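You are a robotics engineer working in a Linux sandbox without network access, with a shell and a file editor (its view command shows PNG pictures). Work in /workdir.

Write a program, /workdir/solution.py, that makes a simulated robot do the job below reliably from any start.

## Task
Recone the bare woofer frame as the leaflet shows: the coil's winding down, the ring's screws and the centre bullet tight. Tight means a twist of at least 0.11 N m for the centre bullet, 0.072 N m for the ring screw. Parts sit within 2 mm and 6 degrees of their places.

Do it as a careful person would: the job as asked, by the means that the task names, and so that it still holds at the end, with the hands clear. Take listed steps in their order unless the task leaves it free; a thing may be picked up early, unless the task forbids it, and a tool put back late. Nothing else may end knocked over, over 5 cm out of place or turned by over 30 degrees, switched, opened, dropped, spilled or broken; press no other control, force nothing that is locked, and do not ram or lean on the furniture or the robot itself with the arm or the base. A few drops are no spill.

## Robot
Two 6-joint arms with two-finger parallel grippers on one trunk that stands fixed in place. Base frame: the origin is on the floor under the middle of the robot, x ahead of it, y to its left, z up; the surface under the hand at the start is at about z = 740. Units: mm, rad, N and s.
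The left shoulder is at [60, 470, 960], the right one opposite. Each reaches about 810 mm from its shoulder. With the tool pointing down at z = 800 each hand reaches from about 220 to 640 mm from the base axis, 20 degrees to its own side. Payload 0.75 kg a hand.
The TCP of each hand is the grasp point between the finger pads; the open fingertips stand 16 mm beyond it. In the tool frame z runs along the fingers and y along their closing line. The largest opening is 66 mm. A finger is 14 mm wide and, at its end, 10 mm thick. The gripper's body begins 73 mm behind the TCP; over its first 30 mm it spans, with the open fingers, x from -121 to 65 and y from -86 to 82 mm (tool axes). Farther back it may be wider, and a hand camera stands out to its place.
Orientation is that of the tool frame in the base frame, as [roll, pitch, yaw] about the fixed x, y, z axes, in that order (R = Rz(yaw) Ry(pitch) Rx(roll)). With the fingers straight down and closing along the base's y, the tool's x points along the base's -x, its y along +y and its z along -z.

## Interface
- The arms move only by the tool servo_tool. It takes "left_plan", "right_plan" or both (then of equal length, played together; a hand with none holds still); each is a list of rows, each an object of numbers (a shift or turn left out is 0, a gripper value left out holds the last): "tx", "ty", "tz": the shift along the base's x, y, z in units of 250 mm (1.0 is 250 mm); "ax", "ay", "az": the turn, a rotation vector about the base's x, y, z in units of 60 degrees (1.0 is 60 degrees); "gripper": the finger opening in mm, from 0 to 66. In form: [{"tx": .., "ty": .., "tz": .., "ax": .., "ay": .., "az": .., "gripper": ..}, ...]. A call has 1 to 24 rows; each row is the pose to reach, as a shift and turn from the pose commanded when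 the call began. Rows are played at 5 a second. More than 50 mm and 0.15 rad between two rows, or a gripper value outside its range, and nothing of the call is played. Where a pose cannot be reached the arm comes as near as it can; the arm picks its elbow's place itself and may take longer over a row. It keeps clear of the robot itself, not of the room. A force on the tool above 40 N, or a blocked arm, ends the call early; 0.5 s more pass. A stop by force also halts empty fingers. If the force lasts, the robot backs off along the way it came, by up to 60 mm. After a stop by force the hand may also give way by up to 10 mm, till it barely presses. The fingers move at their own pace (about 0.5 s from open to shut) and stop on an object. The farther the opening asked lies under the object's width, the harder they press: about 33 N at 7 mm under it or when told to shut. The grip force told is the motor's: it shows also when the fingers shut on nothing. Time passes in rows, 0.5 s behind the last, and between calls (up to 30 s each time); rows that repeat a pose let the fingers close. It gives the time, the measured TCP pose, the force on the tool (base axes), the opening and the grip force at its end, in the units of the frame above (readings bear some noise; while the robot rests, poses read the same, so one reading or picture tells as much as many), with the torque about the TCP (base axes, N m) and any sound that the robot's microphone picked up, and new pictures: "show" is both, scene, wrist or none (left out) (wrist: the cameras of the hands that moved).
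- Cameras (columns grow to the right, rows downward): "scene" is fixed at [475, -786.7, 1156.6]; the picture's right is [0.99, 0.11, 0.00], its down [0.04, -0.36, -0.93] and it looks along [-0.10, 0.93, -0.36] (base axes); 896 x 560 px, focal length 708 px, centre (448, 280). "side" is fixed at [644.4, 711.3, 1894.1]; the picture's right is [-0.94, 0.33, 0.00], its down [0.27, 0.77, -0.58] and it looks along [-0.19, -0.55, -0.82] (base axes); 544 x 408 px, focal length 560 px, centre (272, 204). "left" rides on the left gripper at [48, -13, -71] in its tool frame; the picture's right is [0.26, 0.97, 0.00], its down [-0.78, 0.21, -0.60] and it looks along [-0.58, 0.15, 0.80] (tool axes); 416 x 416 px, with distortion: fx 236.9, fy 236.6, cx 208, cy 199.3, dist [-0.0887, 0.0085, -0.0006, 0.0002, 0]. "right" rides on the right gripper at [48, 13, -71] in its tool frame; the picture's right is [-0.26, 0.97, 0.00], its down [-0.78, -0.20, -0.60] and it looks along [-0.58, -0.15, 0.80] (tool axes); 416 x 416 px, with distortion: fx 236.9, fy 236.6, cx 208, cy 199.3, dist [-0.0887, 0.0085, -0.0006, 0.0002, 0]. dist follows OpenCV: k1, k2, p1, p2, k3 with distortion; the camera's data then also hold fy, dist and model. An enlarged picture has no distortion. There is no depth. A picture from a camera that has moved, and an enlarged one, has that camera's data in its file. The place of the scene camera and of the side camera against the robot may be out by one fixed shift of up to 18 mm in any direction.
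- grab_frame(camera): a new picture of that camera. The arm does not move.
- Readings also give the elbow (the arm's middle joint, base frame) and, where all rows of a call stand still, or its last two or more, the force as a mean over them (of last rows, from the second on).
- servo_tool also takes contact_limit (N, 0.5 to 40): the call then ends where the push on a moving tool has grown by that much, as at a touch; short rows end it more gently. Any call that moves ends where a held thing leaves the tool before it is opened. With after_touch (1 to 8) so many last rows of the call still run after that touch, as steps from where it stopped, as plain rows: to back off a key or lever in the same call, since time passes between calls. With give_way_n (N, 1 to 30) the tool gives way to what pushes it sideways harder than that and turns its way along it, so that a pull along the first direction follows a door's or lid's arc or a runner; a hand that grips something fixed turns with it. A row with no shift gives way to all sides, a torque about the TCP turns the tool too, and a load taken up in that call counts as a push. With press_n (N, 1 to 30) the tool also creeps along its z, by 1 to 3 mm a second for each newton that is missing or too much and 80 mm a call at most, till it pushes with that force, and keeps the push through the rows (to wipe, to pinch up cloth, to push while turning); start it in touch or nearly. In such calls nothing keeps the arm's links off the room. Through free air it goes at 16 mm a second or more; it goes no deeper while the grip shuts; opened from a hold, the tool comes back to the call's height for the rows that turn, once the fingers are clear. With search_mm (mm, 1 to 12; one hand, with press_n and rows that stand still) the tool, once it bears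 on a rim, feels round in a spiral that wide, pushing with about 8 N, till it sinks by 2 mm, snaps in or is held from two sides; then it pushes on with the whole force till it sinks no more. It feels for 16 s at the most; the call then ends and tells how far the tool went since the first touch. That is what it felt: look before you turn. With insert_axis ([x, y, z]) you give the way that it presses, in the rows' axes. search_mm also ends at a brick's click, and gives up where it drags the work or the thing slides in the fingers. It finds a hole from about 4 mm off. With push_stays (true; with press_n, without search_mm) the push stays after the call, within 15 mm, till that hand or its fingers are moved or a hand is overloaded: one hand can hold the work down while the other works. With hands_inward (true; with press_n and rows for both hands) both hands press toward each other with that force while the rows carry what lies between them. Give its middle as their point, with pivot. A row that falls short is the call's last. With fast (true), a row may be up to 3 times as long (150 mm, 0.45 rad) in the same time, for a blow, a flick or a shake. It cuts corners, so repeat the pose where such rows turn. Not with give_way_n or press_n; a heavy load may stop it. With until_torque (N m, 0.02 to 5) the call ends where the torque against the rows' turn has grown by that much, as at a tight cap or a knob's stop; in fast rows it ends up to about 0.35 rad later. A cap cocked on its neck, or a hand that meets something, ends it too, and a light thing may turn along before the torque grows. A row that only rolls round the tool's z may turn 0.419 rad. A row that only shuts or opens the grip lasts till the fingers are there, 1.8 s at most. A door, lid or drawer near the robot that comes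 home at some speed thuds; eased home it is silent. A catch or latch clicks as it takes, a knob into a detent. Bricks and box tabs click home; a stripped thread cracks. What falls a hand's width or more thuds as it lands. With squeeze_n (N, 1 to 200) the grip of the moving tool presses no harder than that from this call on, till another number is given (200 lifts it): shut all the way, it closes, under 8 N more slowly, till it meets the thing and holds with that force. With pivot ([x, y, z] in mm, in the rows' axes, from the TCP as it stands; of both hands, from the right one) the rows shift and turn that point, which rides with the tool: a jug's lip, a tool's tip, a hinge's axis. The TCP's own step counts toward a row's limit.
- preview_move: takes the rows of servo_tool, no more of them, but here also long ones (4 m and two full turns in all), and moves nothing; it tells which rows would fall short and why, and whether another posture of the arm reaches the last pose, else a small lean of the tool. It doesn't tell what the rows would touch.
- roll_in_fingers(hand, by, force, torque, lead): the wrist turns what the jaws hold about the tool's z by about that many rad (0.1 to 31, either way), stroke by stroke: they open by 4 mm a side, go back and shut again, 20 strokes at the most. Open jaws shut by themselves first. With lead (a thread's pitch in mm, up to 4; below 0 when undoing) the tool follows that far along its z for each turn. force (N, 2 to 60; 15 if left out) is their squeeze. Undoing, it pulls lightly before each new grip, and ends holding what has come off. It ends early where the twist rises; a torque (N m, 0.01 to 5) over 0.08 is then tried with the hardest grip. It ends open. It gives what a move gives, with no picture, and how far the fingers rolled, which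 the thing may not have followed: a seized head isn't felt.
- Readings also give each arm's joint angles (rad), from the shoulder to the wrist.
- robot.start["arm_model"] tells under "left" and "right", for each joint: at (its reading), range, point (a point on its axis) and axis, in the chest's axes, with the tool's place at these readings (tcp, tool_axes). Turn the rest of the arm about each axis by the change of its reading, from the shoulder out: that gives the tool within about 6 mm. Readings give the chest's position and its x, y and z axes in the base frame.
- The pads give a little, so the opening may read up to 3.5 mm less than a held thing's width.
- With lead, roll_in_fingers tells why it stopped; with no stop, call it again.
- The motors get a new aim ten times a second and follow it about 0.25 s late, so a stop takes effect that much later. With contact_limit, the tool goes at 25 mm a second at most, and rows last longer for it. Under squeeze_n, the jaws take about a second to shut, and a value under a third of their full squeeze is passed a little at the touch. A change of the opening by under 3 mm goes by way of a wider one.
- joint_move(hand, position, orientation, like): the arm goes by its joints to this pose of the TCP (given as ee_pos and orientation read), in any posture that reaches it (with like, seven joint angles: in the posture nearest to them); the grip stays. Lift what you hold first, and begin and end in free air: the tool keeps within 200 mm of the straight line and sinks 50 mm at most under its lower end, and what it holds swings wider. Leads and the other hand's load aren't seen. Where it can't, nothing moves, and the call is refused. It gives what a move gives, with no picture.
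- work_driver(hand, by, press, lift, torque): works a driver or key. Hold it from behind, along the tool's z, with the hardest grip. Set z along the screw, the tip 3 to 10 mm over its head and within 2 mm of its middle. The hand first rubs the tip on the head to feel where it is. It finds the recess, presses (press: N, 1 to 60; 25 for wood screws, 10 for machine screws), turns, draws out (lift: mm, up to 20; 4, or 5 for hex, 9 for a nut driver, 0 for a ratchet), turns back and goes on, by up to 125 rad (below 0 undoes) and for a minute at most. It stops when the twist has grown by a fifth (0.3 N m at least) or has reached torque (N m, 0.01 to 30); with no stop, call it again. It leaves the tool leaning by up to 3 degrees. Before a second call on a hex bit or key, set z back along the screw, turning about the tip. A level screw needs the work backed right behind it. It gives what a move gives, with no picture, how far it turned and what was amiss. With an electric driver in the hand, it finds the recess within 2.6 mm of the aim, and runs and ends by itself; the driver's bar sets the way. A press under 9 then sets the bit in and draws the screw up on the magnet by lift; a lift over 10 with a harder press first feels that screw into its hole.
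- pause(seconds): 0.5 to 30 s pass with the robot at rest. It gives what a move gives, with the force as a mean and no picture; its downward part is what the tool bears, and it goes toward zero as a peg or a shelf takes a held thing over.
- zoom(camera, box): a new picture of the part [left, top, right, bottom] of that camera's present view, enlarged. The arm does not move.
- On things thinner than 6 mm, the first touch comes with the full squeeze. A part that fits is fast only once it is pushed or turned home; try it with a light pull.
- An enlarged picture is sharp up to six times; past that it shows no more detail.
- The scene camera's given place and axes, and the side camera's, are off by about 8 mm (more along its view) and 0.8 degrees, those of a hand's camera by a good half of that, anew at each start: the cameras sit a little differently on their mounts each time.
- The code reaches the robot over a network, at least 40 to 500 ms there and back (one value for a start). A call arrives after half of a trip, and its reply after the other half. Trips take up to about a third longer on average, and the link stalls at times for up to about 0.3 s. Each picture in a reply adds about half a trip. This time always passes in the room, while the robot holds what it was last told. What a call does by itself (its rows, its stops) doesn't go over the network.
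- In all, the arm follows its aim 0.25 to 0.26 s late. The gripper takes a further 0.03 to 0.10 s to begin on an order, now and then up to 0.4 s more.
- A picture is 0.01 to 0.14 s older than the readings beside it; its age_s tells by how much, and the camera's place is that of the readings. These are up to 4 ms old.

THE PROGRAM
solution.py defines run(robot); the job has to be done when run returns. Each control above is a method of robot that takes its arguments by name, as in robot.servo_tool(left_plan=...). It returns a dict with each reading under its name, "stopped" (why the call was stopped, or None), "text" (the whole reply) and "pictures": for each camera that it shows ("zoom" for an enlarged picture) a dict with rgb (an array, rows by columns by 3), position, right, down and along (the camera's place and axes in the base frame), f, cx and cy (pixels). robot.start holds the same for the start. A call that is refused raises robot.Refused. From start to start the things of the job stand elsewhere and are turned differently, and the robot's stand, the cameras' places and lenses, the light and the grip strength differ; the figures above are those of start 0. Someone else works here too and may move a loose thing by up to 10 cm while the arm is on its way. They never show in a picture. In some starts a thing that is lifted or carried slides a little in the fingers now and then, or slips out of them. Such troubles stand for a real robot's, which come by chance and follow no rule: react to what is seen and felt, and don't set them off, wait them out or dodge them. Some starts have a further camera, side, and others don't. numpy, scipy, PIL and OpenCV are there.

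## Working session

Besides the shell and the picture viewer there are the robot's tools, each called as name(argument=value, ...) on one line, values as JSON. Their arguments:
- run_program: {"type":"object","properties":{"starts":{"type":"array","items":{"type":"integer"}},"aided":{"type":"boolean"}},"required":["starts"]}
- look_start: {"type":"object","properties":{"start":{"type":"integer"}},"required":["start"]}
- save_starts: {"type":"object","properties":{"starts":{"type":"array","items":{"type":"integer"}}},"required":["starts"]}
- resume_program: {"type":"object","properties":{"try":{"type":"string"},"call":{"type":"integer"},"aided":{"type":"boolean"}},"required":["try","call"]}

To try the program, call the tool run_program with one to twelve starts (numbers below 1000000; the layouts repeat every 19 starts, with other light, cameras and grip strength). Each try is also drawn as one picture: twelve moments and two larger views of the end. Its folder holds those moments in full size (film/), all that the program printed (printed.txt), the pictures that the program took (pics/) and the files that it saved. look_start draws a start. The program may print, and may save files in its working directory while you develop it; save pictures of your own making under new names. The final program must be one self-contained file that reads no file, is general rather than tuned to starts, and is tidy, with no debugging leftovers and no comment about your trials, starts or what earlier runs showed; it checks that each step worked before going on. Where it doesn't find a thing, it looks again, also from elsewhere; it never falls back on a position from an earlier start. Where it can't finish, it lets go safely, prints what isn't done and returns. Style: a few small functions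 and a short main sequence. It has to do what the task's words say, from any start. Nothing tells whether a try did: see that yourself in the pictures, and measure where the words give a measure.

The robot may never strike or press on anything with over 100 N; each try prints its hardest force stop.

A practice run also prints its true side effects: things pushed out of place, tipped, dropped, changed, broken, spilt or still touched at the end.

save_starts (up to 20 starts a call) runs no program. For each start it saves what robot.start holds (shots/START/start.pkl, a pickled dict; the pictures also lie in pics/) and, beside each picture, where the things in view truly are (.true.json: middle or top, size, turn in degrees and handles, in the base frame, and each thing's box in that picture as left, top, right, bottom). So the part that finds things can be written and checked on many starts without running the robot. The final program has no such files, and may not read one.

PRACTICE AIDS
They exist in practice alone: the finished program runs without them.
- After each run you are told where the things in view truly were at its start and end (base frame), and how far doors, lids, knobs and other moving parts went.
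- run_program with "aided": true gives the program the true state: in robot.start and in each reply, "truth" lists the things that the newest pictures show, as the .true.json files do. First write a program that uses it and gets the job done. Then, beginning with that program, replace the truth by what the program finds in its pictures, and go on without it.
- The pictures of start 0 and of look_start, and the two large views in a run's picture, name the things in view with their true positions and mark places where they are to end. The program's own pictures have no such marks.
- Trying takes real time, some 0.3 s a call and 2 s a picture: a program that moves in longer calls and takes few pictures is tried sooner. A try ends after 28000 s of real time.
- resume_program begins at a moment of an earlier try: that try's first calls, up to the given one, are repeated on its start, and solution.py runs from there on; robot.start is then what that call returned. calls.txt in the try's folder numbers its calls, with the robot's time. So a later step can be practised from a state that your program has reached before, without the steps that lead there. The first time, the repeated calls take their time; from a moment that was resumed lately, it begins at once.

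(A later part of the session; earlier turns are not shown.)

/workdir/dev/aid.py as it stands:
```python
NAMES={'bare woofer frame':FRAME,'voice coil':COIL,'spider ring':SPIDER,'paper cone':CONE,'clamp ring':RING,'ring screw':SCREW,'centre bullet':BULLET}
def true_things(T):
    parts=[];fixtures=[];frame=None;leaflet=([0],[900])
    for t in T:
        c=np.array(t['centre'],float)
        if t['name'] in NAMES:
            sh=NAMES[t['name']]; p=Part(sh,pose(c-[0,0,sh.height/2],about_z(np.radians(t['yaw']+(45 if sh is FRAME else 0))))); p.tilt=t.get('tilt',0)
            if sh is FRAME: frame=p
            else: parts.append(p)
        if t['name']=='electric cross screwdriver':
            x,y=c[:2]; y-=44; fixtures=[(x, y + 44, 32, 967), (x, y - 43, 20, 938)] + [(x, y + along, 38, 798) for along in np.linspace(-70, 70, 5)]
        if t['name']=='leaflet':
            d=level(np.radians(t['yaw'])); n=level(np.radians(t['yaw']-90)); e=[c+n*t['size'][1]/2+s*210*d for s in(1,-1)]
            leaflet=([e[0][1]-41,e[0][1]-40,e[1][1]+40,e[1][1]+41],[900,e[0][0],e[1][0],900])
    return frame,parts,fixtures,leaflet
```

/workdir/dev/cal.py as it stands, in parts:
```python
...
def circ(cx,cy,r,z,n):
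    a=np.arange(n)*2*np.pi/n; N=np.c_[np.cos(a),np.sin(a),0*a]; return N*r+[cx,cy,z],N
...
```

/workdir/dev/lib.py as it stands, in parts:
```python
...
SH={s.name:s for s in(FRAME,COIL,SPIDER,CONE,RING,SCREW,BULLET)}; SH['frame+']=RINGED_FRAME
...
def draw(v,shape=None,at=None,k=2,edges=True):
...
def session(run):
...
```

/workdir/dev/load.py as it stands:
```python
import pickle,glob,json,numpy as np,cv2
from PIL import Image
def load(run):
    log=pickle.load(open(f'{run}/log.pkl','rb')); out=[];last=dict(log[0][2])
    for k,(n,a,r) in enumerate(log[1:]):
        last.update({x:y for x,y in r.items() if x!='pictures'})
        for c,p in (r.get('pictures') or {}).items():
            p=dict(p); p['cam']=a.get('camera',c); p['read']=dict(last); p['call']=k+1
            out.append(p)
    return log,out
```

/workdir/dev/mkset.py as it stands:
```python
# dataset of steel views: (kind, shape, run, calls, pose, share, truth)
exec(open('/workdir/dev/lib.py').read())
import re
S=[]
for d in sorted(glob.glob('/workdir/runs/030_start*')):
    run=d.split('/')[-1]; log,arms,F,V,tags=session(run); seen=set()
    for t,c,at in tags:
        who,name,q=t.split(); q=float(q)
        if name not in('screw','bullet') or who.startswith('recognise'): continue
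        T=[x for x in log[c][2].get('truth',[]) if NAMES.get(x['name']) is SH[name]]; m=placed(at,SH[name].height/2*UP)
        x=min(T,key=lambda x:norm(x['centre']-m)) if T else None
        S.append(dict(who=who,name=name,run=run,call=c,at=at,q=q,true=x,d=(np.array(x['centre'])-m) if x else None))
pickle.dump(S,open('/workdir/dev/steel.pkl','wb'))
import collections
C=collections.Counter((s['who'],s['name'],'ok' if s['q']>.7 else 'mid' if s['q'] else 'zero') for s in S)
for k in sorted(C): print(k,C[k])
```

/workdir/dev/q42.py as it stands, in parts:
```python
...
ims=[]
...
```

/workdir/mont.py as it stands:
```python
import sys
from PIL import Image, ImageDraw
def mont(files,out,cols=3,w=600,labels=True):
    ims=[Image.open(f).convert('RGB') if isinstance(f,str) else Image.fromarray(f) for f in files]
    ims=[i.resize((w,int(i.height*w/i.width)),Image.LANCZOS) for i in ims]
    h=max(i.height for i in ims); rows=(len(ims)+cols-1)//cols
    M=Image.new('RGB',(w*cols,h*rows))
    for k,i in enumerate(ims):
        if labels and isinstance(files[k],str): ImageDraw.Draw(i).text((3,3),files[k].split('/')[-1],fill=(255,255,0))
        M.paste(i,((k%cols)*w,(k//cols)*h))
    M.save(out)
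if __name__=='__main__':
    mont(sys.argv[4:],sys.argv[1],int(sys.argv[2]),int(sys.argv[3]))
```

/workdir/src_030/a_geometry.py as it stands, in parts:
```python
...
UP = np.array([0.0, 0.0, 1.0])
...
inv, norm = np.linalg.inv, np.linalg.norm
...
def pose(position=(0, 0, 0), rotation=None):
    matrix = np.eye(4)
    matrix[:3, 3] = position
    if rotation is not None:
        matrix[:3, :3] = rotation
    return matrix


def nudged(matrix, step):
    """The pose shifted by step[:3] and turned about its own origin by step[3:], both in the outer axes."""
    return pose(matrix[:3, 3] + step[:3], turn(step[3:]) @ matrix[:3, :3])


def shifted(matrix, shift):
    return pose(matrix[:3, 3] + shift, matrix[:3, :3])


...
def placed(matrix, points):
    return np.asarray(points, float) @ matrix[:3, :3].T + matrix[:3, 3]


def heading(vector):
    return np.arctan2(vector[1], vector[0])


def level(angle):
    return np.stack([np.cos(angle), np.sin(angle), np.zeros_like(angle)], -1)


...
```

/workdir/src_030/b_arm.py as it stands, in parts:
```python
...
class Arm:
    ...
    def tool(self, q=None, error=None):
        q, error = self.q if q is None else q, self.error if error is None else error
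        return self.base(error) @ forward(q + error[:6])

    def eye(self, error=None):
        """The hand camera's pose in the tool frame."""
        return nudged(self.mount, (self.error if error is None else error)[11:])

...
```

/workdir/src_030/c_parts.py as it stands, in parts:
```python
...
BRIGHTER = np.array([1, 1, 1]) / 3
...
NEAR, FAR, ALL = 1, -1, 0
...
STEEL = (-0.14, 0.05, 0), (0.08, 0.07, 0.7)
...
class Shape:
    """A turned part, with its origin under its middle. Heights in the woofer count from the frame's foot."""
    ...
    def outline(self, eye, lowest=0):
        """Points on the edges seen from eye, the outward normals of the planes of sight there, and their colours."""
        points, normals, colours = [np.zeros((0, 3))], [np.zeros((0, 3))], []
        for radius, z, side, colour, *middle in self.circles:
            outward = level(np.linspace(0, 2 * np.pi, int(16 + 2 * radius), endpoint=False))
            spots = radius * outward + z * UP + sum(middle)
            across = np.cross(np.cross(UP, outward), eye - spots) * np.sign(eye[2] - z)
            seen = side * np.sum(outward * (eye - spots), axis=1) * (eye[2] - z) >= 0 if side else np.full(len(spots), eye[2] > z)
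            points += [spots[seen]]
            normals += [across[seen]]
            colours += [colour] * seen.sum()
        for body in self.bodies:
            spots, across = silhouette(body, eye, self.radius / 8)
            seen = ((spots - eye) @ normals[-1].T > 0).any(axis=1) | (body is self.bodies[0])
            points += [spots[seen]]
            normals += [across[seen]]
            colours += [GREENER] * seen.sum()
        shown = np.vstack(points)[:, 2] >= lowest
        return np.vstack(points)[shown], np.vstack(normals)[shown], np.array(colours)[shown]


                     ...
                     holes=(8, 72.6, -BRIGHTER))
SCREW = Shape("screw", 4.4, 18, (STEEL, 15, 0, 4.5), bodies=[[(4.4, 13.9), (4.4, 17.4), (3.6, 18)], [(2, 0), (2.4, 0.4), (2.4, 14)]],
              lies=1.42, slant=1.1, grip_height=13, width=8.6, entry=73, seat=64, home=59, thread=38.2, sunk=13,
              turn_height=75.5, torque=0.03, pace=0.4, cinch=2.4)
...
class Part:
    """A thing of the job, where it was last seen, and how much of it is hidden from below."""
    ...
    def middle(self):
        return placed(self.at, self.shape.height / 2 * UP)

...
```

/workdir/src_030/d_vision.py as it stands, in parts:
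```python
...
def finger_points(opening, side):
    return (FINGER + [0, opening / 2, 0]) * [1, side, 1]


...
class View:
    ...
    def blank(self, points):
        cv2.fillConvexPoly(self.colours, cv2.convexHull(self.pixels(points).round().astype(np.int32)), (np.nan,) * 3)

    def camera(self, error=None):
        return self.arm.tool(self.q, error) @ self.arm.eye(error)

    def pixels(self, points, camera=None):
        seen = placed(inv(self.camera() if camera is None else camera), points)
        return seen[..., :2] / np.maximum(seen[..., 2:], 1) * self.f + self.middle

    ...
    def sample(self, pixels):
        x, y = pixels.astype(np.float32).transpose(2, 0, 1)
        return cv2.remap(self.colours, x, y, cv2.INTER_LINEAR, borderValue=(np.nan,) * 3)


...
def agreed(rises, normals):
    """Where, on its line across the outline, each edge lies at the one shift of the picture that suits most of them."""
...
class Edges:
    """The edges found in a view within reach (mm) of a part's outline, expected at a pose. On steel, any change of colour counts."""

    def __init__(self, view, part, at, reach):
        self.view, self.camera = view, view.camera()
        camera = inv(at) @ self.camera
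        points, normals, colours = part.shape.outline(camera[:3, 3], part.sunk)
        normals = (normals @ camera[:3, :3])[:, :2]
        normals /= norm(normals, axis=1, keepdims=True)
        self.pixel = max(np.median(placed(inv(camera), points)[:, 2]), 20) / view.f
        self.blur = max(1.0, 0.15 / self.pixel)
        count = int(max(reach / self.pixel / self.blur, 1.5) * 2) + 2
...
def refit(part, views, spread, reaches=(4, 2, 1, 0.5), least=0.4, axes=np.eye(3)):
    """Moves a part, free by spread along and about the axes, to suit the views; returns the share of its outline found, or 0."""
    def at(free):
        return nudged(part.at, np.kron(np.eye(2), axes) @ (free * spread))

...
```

View /workdir/v/a.png

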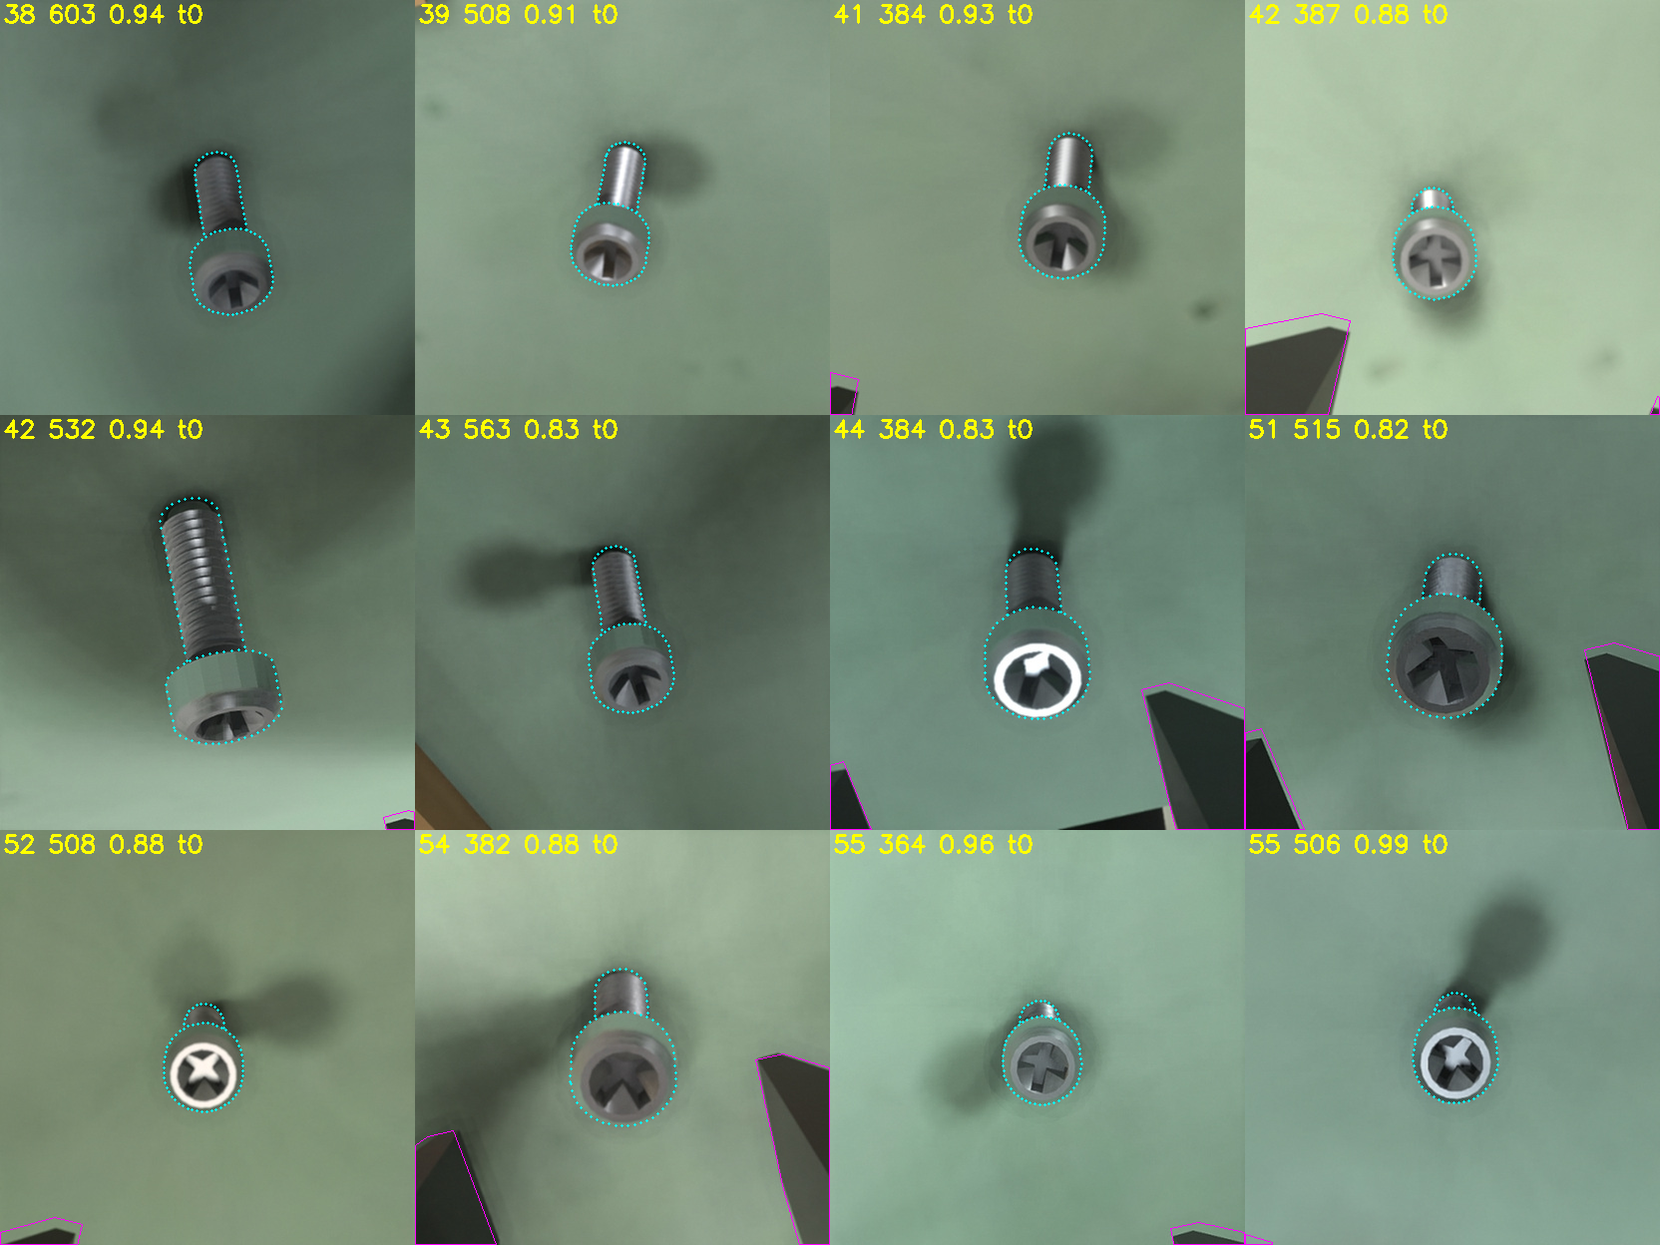

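```bash
cd /workdir && cat > dev/q51.py <<'EOF'
exec(open('/workdir/dev/lib.py').read())
from scipy.optimize import minimize
S=pickle.load(open('/workdir/dev/steel.pkl','rb')); SS={}
sel=[s for s in S if s['who']=='pick' and s['name']=='screw' and s['q']>.7 and s['true'] and norm(s['d'])<9 and s['true']['tilt']<5]
D=[]
for s in sel:
    if s['run'] not in SS: SS[s['run']]=session(s['run'])
    v=SS[s['run']][3][s['call']]; c=np.nan_to_num(v.colours); g=np.sqrt((cv2.Sobel(c,-1,1,0)**2+cv2.Sobel(c,-1,0,1)**2).sum(2))/8
    D.append([v,v.camera(),np.minimum(g,.12).astype(np.float32),s['at']])
def strength(d,P,at=None):
    u=d[0].pixels(placed(d[3] if at is None else at,P),d[1]).astype(np.float32); return cv2.remap(d[2],u[None,:,0],u[None,:,1],cv2.INTER_LINEAR).mean()
ang=np.linspace(0,6.28,48,endpoint=False); circ=lambda r,z:r*level(ang)+z*UP
# centre on the top rings
for d in D:
    best=max(((strength(d,np.vstack([circ(2.9,18),circ(3.6,18)]),shifted(d[3],[x,y,0])),x,y) for x in np.arange(-.8,.81,.1) for y in np.arange(-.8,.81,.1))); d[3]=shifted(d[3],[*best[1:],0])
print('top',[(round(r,2),round(np.mean([strength(d,circ(r,18)) for d in D]),3)) for r in np.arange(2.4,4.5,.1)])
def side(d,r,z,a):
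    e=placed(inv(d[3]),d[1][:3,3]); return r*level(heading(e)+np.array(a))+z*UP
print('shank',[(round(r,2),round(np.mean([strength(d,np.vstack([side(d,r,z,[-1.55,1.55]) for z in(2,3,4)])) for d in D]),3)) for r in np.arange(2,2.9,.1)])
print('head',[(round(r,2),round(np.mean([strength(d,np.vstack([side(d,r,z,[-1.52,1.52]) for z in(14.5,15.5,16.5)])) for d in D]),3)) for r in np.arange(3.8,4.8,.1)])
ob=[d for d in D if d[1][2,2]>-.95]
print('tip',[(round(z,2),round(np.mean([strength(d,side(d,2.4,z,np.linspace(-.7,.7,7))) for d in D]),3)) for z in np.arange(-1,2.6,.2)])
print('head bottom',[(round(z,2),round(np.mean([strength(d,side(d,4.3,z,np.linspace(-.4,.4,7))) for d in D]),3)) for z in np.arange(12.6,18,.2)])
print('far',[(round(z,2),round(np.mean([strength(d,side(d,4.3,z,3.14+np.linspace(-.6,.6,7))) for d in D]),3)) for z in np.arange(15.6,18.4,.2)])
EOF
python3 dev/q51.py | sed 's/np.float[0-9]*//g; s/[()]//g'
```

```text
top [2.4, 0.067, 2.5, 0.07, 2.6, 0.077, 2.7, 0.092, 2.8, 0.105, 2.9, 0.107, 3.0, 0.087, 3.1, 0.044, 3.2, 0.021, 3.3, 0.019, 3.4, 0.035, 3.5, 0.065, 3.6, 0.08, 3.7, 0.071, 3.8, 0.049, 3.9, 0.038, 4.0, 0.035, 4.1, 0.034, 4.2, 0.033, 4.3, 0.031, 4.4, 0.031]
shank [2.0, 0.059, 2.1, 0.062, 2.2, 0.065, 2.3, 0.071, 2.4, 0.083, 2.5, 0.084, 2.6, 0.072, 2.7, 0.053, 2.8, 0.044]
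head [3.8, 0.029, 3.9, 0.025, 4.0, 0.025, 4.1, 0.027, 4.2, 0.03, 4.3, 0.041, 4.4, 0.061, 4.5, 0.075, 4.6, 0.062, 4.7, 0.033]
tip [-1.0, 0.048, -0.8, 0.054, -0.6, 0.06, -0.4, 0.068, -0.2, 0.076, -0.0, 0.085, 0.2, 0.09, 0.4, 0.091, 0.6, 0.093, 0.8, 0.101, 1.0, 0.108, 1.2, 0.106, 1.4, 0.092, 1.6, 0.076, 1.8, 0.071, 2.0, 0.069, 2.2, 0.068, 2.4, 0.068]
head bottom [12.6, 0.082, 12.8, 0.085, 13.0, 0.089, 13.2, 0.096, 13.4, 0.102, 13.6, 0.106, 13.8, 0.096, 14.0, 0.06, 14.2, 0.024, 14.4, 0.016, 14.6, 0.015, 14.8, 0.014, 15.0, 0.014, 15.2, 0.015, 15.4, 0.014, 15.6, 0.016, 15.8, 0.018, 16.0, 0.021, 16.2, 0.026, 16.4, 0.032, 16.6, 0.04, 16.8, 0.052, 17.0, 0.06, 17.2, 0.058, 17.4, 0.052, 17.6, 0.041, 17.8, 0.036]
far [15.6, 0.061, 15.8, 0.06, 16.0, 0.06, 16.2, 0.061, 16.4, 0.062, 16.6, 0.061, 16.8, 0.059, 17.0, 0.058, 17.2, 0.062, 17.4, 0.059, 17.6, 0.041, 17.8, 0.026, 18.0, 0.019, 18.2, 0.015]
```

```bash
cd /workdir && python3 - <<'EOF'
import re
p='/workdir/src/c_parts.py'; s=open(p).read()
s=s.replace('''SCREW = Shape("screw", 4.4, 18, (STEEL, 15, 0, 4.5), bodies=[[(4.4, 13.9), (4.4, 17.4), (3.6, 18)], [(2, 0), (2.4, 0.4), (2.4, 14)]],
''','''SCREW = Shape("screw", 4.5, 18, (STEEL, 15, 0, 4.5), [(3.6, 18, ALL, BRIGHTER), (2.85, 18, ALL, BRIGHTER)],
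              [[(4.5, 14), (4.5, 17.1), (3.6, 18)], [(1.5, 0), (2.47, 1.1), (2.47, 14)]],
''')
s=s.replace("int(16 + 2 * radius)","int(24 + 2 * radius)")
open(p,'w').write(s)
EOF
cat > dev/mkset2.py <<'EOF'
# cache views for the steel tests
exec(open('/workdir/dev/lib.py').read())
S=pickle.load(open('/workdir/dev/steel.pkl','rb')); SS={}
def view(s):
    if s['run'] not in SS: SS[s['run']]=session(s['run'])
    return SS[s['run']][3][s['call']]
def group(s):
    t=s['true']; near=t and norm(s['d'])<11
    if s['name']=='bullet': return 'b_'+s['who'][:4] if s['q'] and near and (s['who']!='sighted' or view(s).arm.opening<60) else None
    if s['who']=='pick':
        if near and t['tilt']<5 and s['at'][2,2]>.9 and s['q']>.7: return 'up'
        if near and t['tilt']>70 and s['at'][2,2]<.5: return 'lying'
        if not near or t['tilt']>70: return 'NEG'
    if s['who']=='gauge_grip' and near:
        e=np.degrees(np.arccos(np.clip(s['at'][2,2],-1,1)))
        if abs(t['tilt']-e)<8: return 'held'
        if abs(t['tilt']-e)>30: return 'NEGheld'
    if s['who']=='sighted' and near and t['tilt']<8 and view(s).opening<60: return 'seated'
for s in S: s['g']=group(s)
EOF
cat > dev/q52.py <<'EOF'
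exec(open('/workdir/dev/mkset2.py').read())
import time
if len(sys.argv)>2: exec(open(sys.argv[2]).read())
rng=np.random.default_rng(0); pc=lambda x:np.percentile(x,[0,5,25,50,75,95,100]).round(2)
for g in sys.argv[1].split(','):
    Q=[];E=[];t0=time.time(); L=[s for s in S if s['g']==g]
    for s in L:
        v=view(s); sh=SH[s['name']]; p=Part(sh,s['at'],sh.sunk*(s['who']=='sighted')); ax=v.arm.tool(v.q)[:3,:3]
        if s['who']=='pick':
            q=refit(p,[v],np.array([3,3,0,0,0,.04]),(6,4,2,1,.5),0); a=rng.uniform(0,6.3); r=Part(sh,shifted(p.at,level(a)*rng.uniform(1,5))); q2=refit(r,[v],np.array([3,3,0,0,0,.04]),(6,4,2,1,.5),0); E.append(norm(r.middle()-p.middle()))
        elif s['who']=='gauge_grip':
            sp=[1,.6,0,.02,.06,0] if sh is SCREW else [2,.6,1.5,.01,.06,0]; q=refit(p,[v],np.array(sp),(2,1,.5),0,axes=ax)
            r=Part(sh,nudged(p.at,np.kron(np.eye(2),ax)@(rng.normal(size=6)*sp*.7))); refit(r,[v],np.array(sp),(2,1,.5),0,axes=ax); E.append(norm(v.pixels(r.at[:3,3])-v.pixels(p.at[:3,3]))*90/v.f)
        else:
            sp=[2,2,3,.04,.04,0]; q=refit(p,[v],np.array(sp),least=0); r=Part(sh,shifted(p.at,level(rng.uniform(0,6.3))*rng.uniform(0,2.5)),p.sunk); refit(r,[v],np.array(sp),least=0); E.append(norm(v.pixels(r.middle())-v.pixels(p.middle()))*130/v.f)
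        Q.append(q); s['q']=round(q,2); s['at']=p.at; s['e']=E[-1]
    E=np.array(E); print(g,len(L),'share',pc(Q),'repeat<.4 %.2f <1 %.2f'%((E<.4).mean(),(E<1).mean()),round(time.time()-t0))
pickle.dump(S,open('/workdir/dev/steel2.pkl','wb'))
EOF
python3 dev/q52.py up,lying,NEG,held,NEGheld,seated,b_pick,b_gaug,b_sigh
```

```text
up 89 share [0.82 0.85 0.91 0.93 0.95 0.98 1.  ] repeat<.4 0.97 <1 0.97 32
lying 7 share [0.59 0.65 0.84 0.9  0.91 0.94 0.94] repeat<.4 1.00 <1 1.00 2
NEG 25 share [0.   0.13 0.53 0.58 0.69 0.84 0.86] repeat<.4 0.36 <1 0.48 10
held 153 share [0.36 0.53 0.8  0.89 0.95 0.98 1.  ] repeat<.4 0.75 <1 0.93 34
NEGheld 41 share [0.49 0.54 0.6  0.65 0.71 0.76 0.78] repeat<.4 0.27 <1 0.56 12
seated 76 share [0.7  0.77 0.88 0.92 0.95 0.99 1.  ] repeat<.4 0.99 <1 0.99 16
b_pick 18 share [0.42 0.49 0.66 0.76 0.85 0.88 0.91] repeat<.4 0.78 <1 0.83 5
b_gaug 55 share [0.31 0.4  0.65 0.76 0.83 0.88 0.93] repeat<.4 0.64 <1 0.73 14
b_sigh 14 share [0.56 0.64 0.73 0.86 0.9  0.98 1.  ] repeat<.4 1.00 <1 1.00 3
```

```bash
cd /workdir && cat > dev/var1.py <<'EOF'
import os
FLOOR,TAN,THR,GAIN=[float(x) for x in os.environ.get('P','20,1,.12,3').split(',')]
class Edges(Edges):
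    def __init__(self, view, part, at, reach):
        self.view, self.camera = view, view.camera()
        camera = inv(at) @ self.camera
        points, normals, colours = part.shape.outline(camera[:3, 3], part.sunk)
        normals = (normals @ camera[:3, :3])[:, :2]
        normals /= norm(normals, axis=1, keepdims=True)
        self.pixel = max(np.median(placed(inv(camera), points)[:, 2]), 20) / view.f
        self.blur = max(1.0, 0.15 / self.pixel)
        count = int(max(reach / self.pixel / self.blur, 1.5) * 2) + 2
        steps = np.arange(-count, count + 1) * self.blur / 2
        expected = view.pixels(placed(at, points))
        lines=expected[:, None] + steps[:, None] * normals[:, None]
        shades = np.exp(view.sample(lines))
        mean=np.nansum(shades, axis=1, keepdims=True) / np.maximum(np.isfinite(shades).sum(axis=1, keepdims=True), 1)
        shades /= mean+FLOOR
        visible = np.isfinite(shades[:, count - 3:count + 4]).all(axis=(1, 2))
        changes = np.nan_to_num(shades[:, 3:] + shades[:, 2:-1] - shades[:, 1:-2] - shades[:, :-3])
        t=normals[:,None,::-1]*[1,-1]*self.blur; mid=(lines[:,1:-2]+lines[:,2:-1])/2
        across=np.nan_to_num((np.exp(view.sample(mid+t))-np.exp(view.sample(mid-t)))/(mean+FLOOR))
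        rises = GAIN * np.maximum(norm(changes, axis=2)-TAN*norm(across,axis=2),0)
        likely = rises * (abs(np.arange(rises.shape[1]) - agreed(rises, normals)[:, None]) < 4)
        best = 1 + likely[:, 1:-1].argmax(axis=1)
        before, peak, after = (rises[np.arange(len(best)), best + i] for i in (-1, 0, 1))
        offsets = steps[best] + self.blur * (0.75 + (before - after) / np.minimum(before - 2 * peak + after, -1e-6) / 4)
        good = visible & (peak > THR) & (peak >= before) & (peak >= after)
        self.points, self.normals, self.visible = points[good], normals[good], visible.sum()
        self.found = (expected + offsets[:, None] * normals)[good]
EOF
A=up,lying,NEG,held,NEGheld,b_pick,b_gaug
(P=20,2,.12,3 python3 dev/q52.py $A dev/var1.py > /tmp/a.txt &  P=20,4,.08,3 python3 dev/q52.py $A dev/var1.py > /tmp/b.txt; wait); cat /tmp/a.txt; echo; cat /tmp/b.txt
```

```text
Still running in the background as job /tmp/bash_jobs.1000/481725160939 (pid 4916).
```

```bash
cat /tmp/a.txt /tmp/b.txt; ps aux | grep q52 | head; uptime; env | grep -i thread
```

```text
agent     4946  1.4  0.0   4320   360 ?        S    20:03   0:00 grep q52
 20:04:31 up  3:33,  0 users,  load average: 5.03, 4.10, 2.47
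```

```bash
pkill -f q52.py; sleep 1; cd /workdir && cat > dev/mkset3.py <<'EOF'
# light copies of the steel views
exec(open('/workdir/dev/mkset2.py').read().split('for s in S: s')[0])
O=[]
for run in sorted({s['run'] for s in S}):
    for s in [s for s in S if s['run']==run]:
        s['g']=group(s)
        if s['g']:
            v=view(s); O.append(dict(s,jpg=SS[run][3].P[s['call']]['jpg'],cam=v.camera(),tool=v.arm.tool(v.q),f=v.f,middle=v.middle,opening=v.opening))
    SS.clear()
pickle.dump(O,open('/workdir/dev/steel3.pkl','wb'))
EOF
python3 dev/mkset3.py; cat > dev/light.py <<'EOF'
exec(open('/workdir/dev/lib.py').read())
S=pickle.load(open('/workdir/dev/steel3.pkl','rb'))
class LV(View):
    def __init__(v,s):
        v.f,v.middle,v.cam,v.tool=s['f'],s['middle'],s['cam'],s['tool']; v.rgb=cv2.imdecode(np.frombuffer(s['jpg'],np.uint8),1)[...,::-1].copy()
        v.colours=np.log(cv2.GaussianBlur(v.rgb.astype(np.float32),(0,0),.7)+10)
        for side in(-1,1): v.blank(placed(v.tool,finger_points(s['opening'],side)))
    def camera(v,error=None): return v.cam
view=LV
EOF
sed -i "s#mkset2.py#light.py#; s#ax=v.arm.tool(v.q)\[:3,:3\]#ax=v.tool[:3,:3]#" dev/q52.py; ls -la dev/steel3.pkl
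export OMP_NUM_THREADS=1 OPENBLAS_NUM_THREADS=1; A=up,lying,NEG,held,NEGheld,b_pick,b_gaug
(P=20,2,.12,3 timeout 300 python3 dev/q52.py $A dev/var1.py > /tmp/a.txt &  P=20,4,.08,3 timeout 300 python3 dev/q52.py $A dev/var1.py > /tmp/b.txt; wait); cat /tmp/a.txt; echo; cat /tmp/b.txt
```

```text
-rw-r--r-- 1 agent agent 14269943 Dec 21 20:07 dev/steel3.pkl
up 89 share [0.71 0.77 0.84 0.88 0.91 0.94 0.97] repeat<.4 0.99 <1 0.99 26
lying 7 share [0.7  0.7  0.75 0.81 0.88 0.92 0.93] repeat<.4 1.00 <1 1.00 1
NEG 25 share [0.   0.08 0.16 0.27 0.41 0.45 0.49] repeat<.4 0.24 <1 0.32 7
held 153 share [0.24 0.37 0.76 0.86 0.93 0.98 1.  ] repeat<.4 0.86 <1 0.97 27
NEGheld 41 share [0.22 0.31 0.33 0.38 0.41 0.5  0.58] repeat<.4 0.41 <1 0.78 7
b_pick 18 share [0.36 0.37 0.52 0.69 0.75 0.8  0.83] repeat<.4 1.00 <1 1.00 4
b_gaug 55 share [0.27 0.34 0.61 0.75 0.8  0.87 0.95] repeat<.4 0.76 <1 0.89 9

up 89 share [0.66 0.72 0.79 0.83 0.87 0.92 0.96] repeat<.4 0.96 <1 0.96 24
lying 7 share [0.59 0.63 0.72 0.78 0.84 0.87 0.87] repeat<.4 0.71 <1 0.71 2
NEG 25 share [0.   0.06 0.12 0.17 0.27 0.35 0.38] repeat<.4 0.16 <1 0.24 7
held 153 share [0.17 0.32 0.69 0.81 0.89 0.95 0.99] repeat<.4 0.79 <1 0.96 27
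NEGheld 41 share [0.23 0.24 0.29 0.32 0.35 0.42 0.44] repeat<.4 0.46 <1 0.85 7
b_pick 18 share [0.39 0.4  0.56 0.69 0.72 0.79 0.83] repeat<.4 0.94 <1 0.94 4
b_gaug 55 share [0.3  0.33 0.58 0.69 0.75 0.83 0.88] repeat<.4 0.85 <1 0.96 8
```

```bash
cd /workdir && python3 - <<'EOF'
p='/workdir/src/d_vision.py'; s=open(p).read()
old=s[s.index("        expected = view.pixels(placed(at, points))\n"):s.index("        best = 1 + likely")]
new='''        expected = view.pixels(placed(at, points))
        lines = expected[:, None] + steps[:, None] * normals[:, None]
        shades = np.exp(view.sample(lines))
        visible = np.isfinite(shades[:, count - 3:count + 4]).all(axis=(1, 2))
        means = np.nansum(shades, axis=1, keepdims=True) / np.maximum(np.isfinite(shades).sum(axis=1, keepdims=True), 1)
        changes = shades[:, 3:] + shades[:, 2:-1] - shades[:, 1:-2] - shades[:, :-3]
        rises = likely = np.einsum("nsc,nc->ns", np.nan_to_num(changes / means), colours)
        if part.shape.mark[0] is STEEL:
            middles, aside = (lines[:, 1:-2] + lines[:, 2:-1]) / 2, normals[:, None, ::-1] * [self.blur, -self.blur]
            along = np.exp(view.sample(middles + aside)) - np.exp(view.sample(middles - aside))
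            rises = 3 * np.fmax(norm(changes / (means + 20), axis=2) - 2 * norm(along / (means + 20), axis=2), 0)
            likely = rises * (abs(np.arange(rises.shape[1]) - agreed(rises, normals)[:, None]) < 4)
'''
s=s.replace(old,new).replace("expected at a pose. On steel, any change of colour counts.","expected at a pose.\n\n    On steel, which mirrors, any change of colour counts that goes across the outline rather than along it.")
s=s.replace('''rather than along it."""''','''rather than along it.\n    """''')
open(p,'w').write(s)
EOF
export OMP_NUM_THREADS=1 OPENBLAS_NUM_THREADS=1; python3 dev/q52.py held,b_pick,b_gaug,seated,b_sigh,NEGheld; cat > dev/q50.py <<'EOF'
exec(open('/workdir/dev/light.py').read())
S=pickle.load(open('/workdir/dev/steel2.pkl','rb')); ims=[]
sel=[s for s in S if 'e' in s and eval(sys.argv[1])]; print(len(sel))
rng=np.random.default_rng(0); sel=[sel[i] for i in sorted(rng.permutation(len(sel))[:int(sys.argv[2])])]
for s in sel:
    im=draw(view(s),SH[s['name']],s['at'],1,False); cv2.putText(im,f"{s['run'][9:]} {s['call']} {s['q']} t{s['true'] and s['true']['tilt']} e{s['e']:.1f}",(3,22),0,.8,(255,255,0),2); ims.append(im)
n=int(sys.argv[3]) if len(sys.argv)>3 else 6; mont(ims,'v/a.png',n,1662//n)
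EOF
python3 dev/q50.py "s['g']=='held' and s['q']<.62 or s['g'] in('b_pick','b_gaug') and s['q']<.45" 30
```

```text
held 153 share [0.23 0.36 0.75 0.86 0.93 0.97 1.  ] repeat<.4 0.79 <1 0.95 26
b_pick 18 share [0.36 0.38 0.59 0.68 0.75 0.8  0.82] repeat<.4 1.00 <1 1.00 4
b_gaug 55 share [0.29 0.34 0.61 0.75 0.8  0.89 0.95] repeat<.4 0.84 <1 0.98 8
seated 76 share [0.68 0.79 0.88 0.9  0.95 0.99 0.99] repeat<.4 0.97 <1 0.97 15
b_sigh 14 share [0.56 0.63 0.88 0.92 0.95 0.97 0.97] repeat<.4 1.00 <1 1.00 3
NEGheld 41 share [0.25 0.3  0.35 0.39 0.43 0.48 0.53] repeat<.4 0.27 <1 0.66 8
30
```

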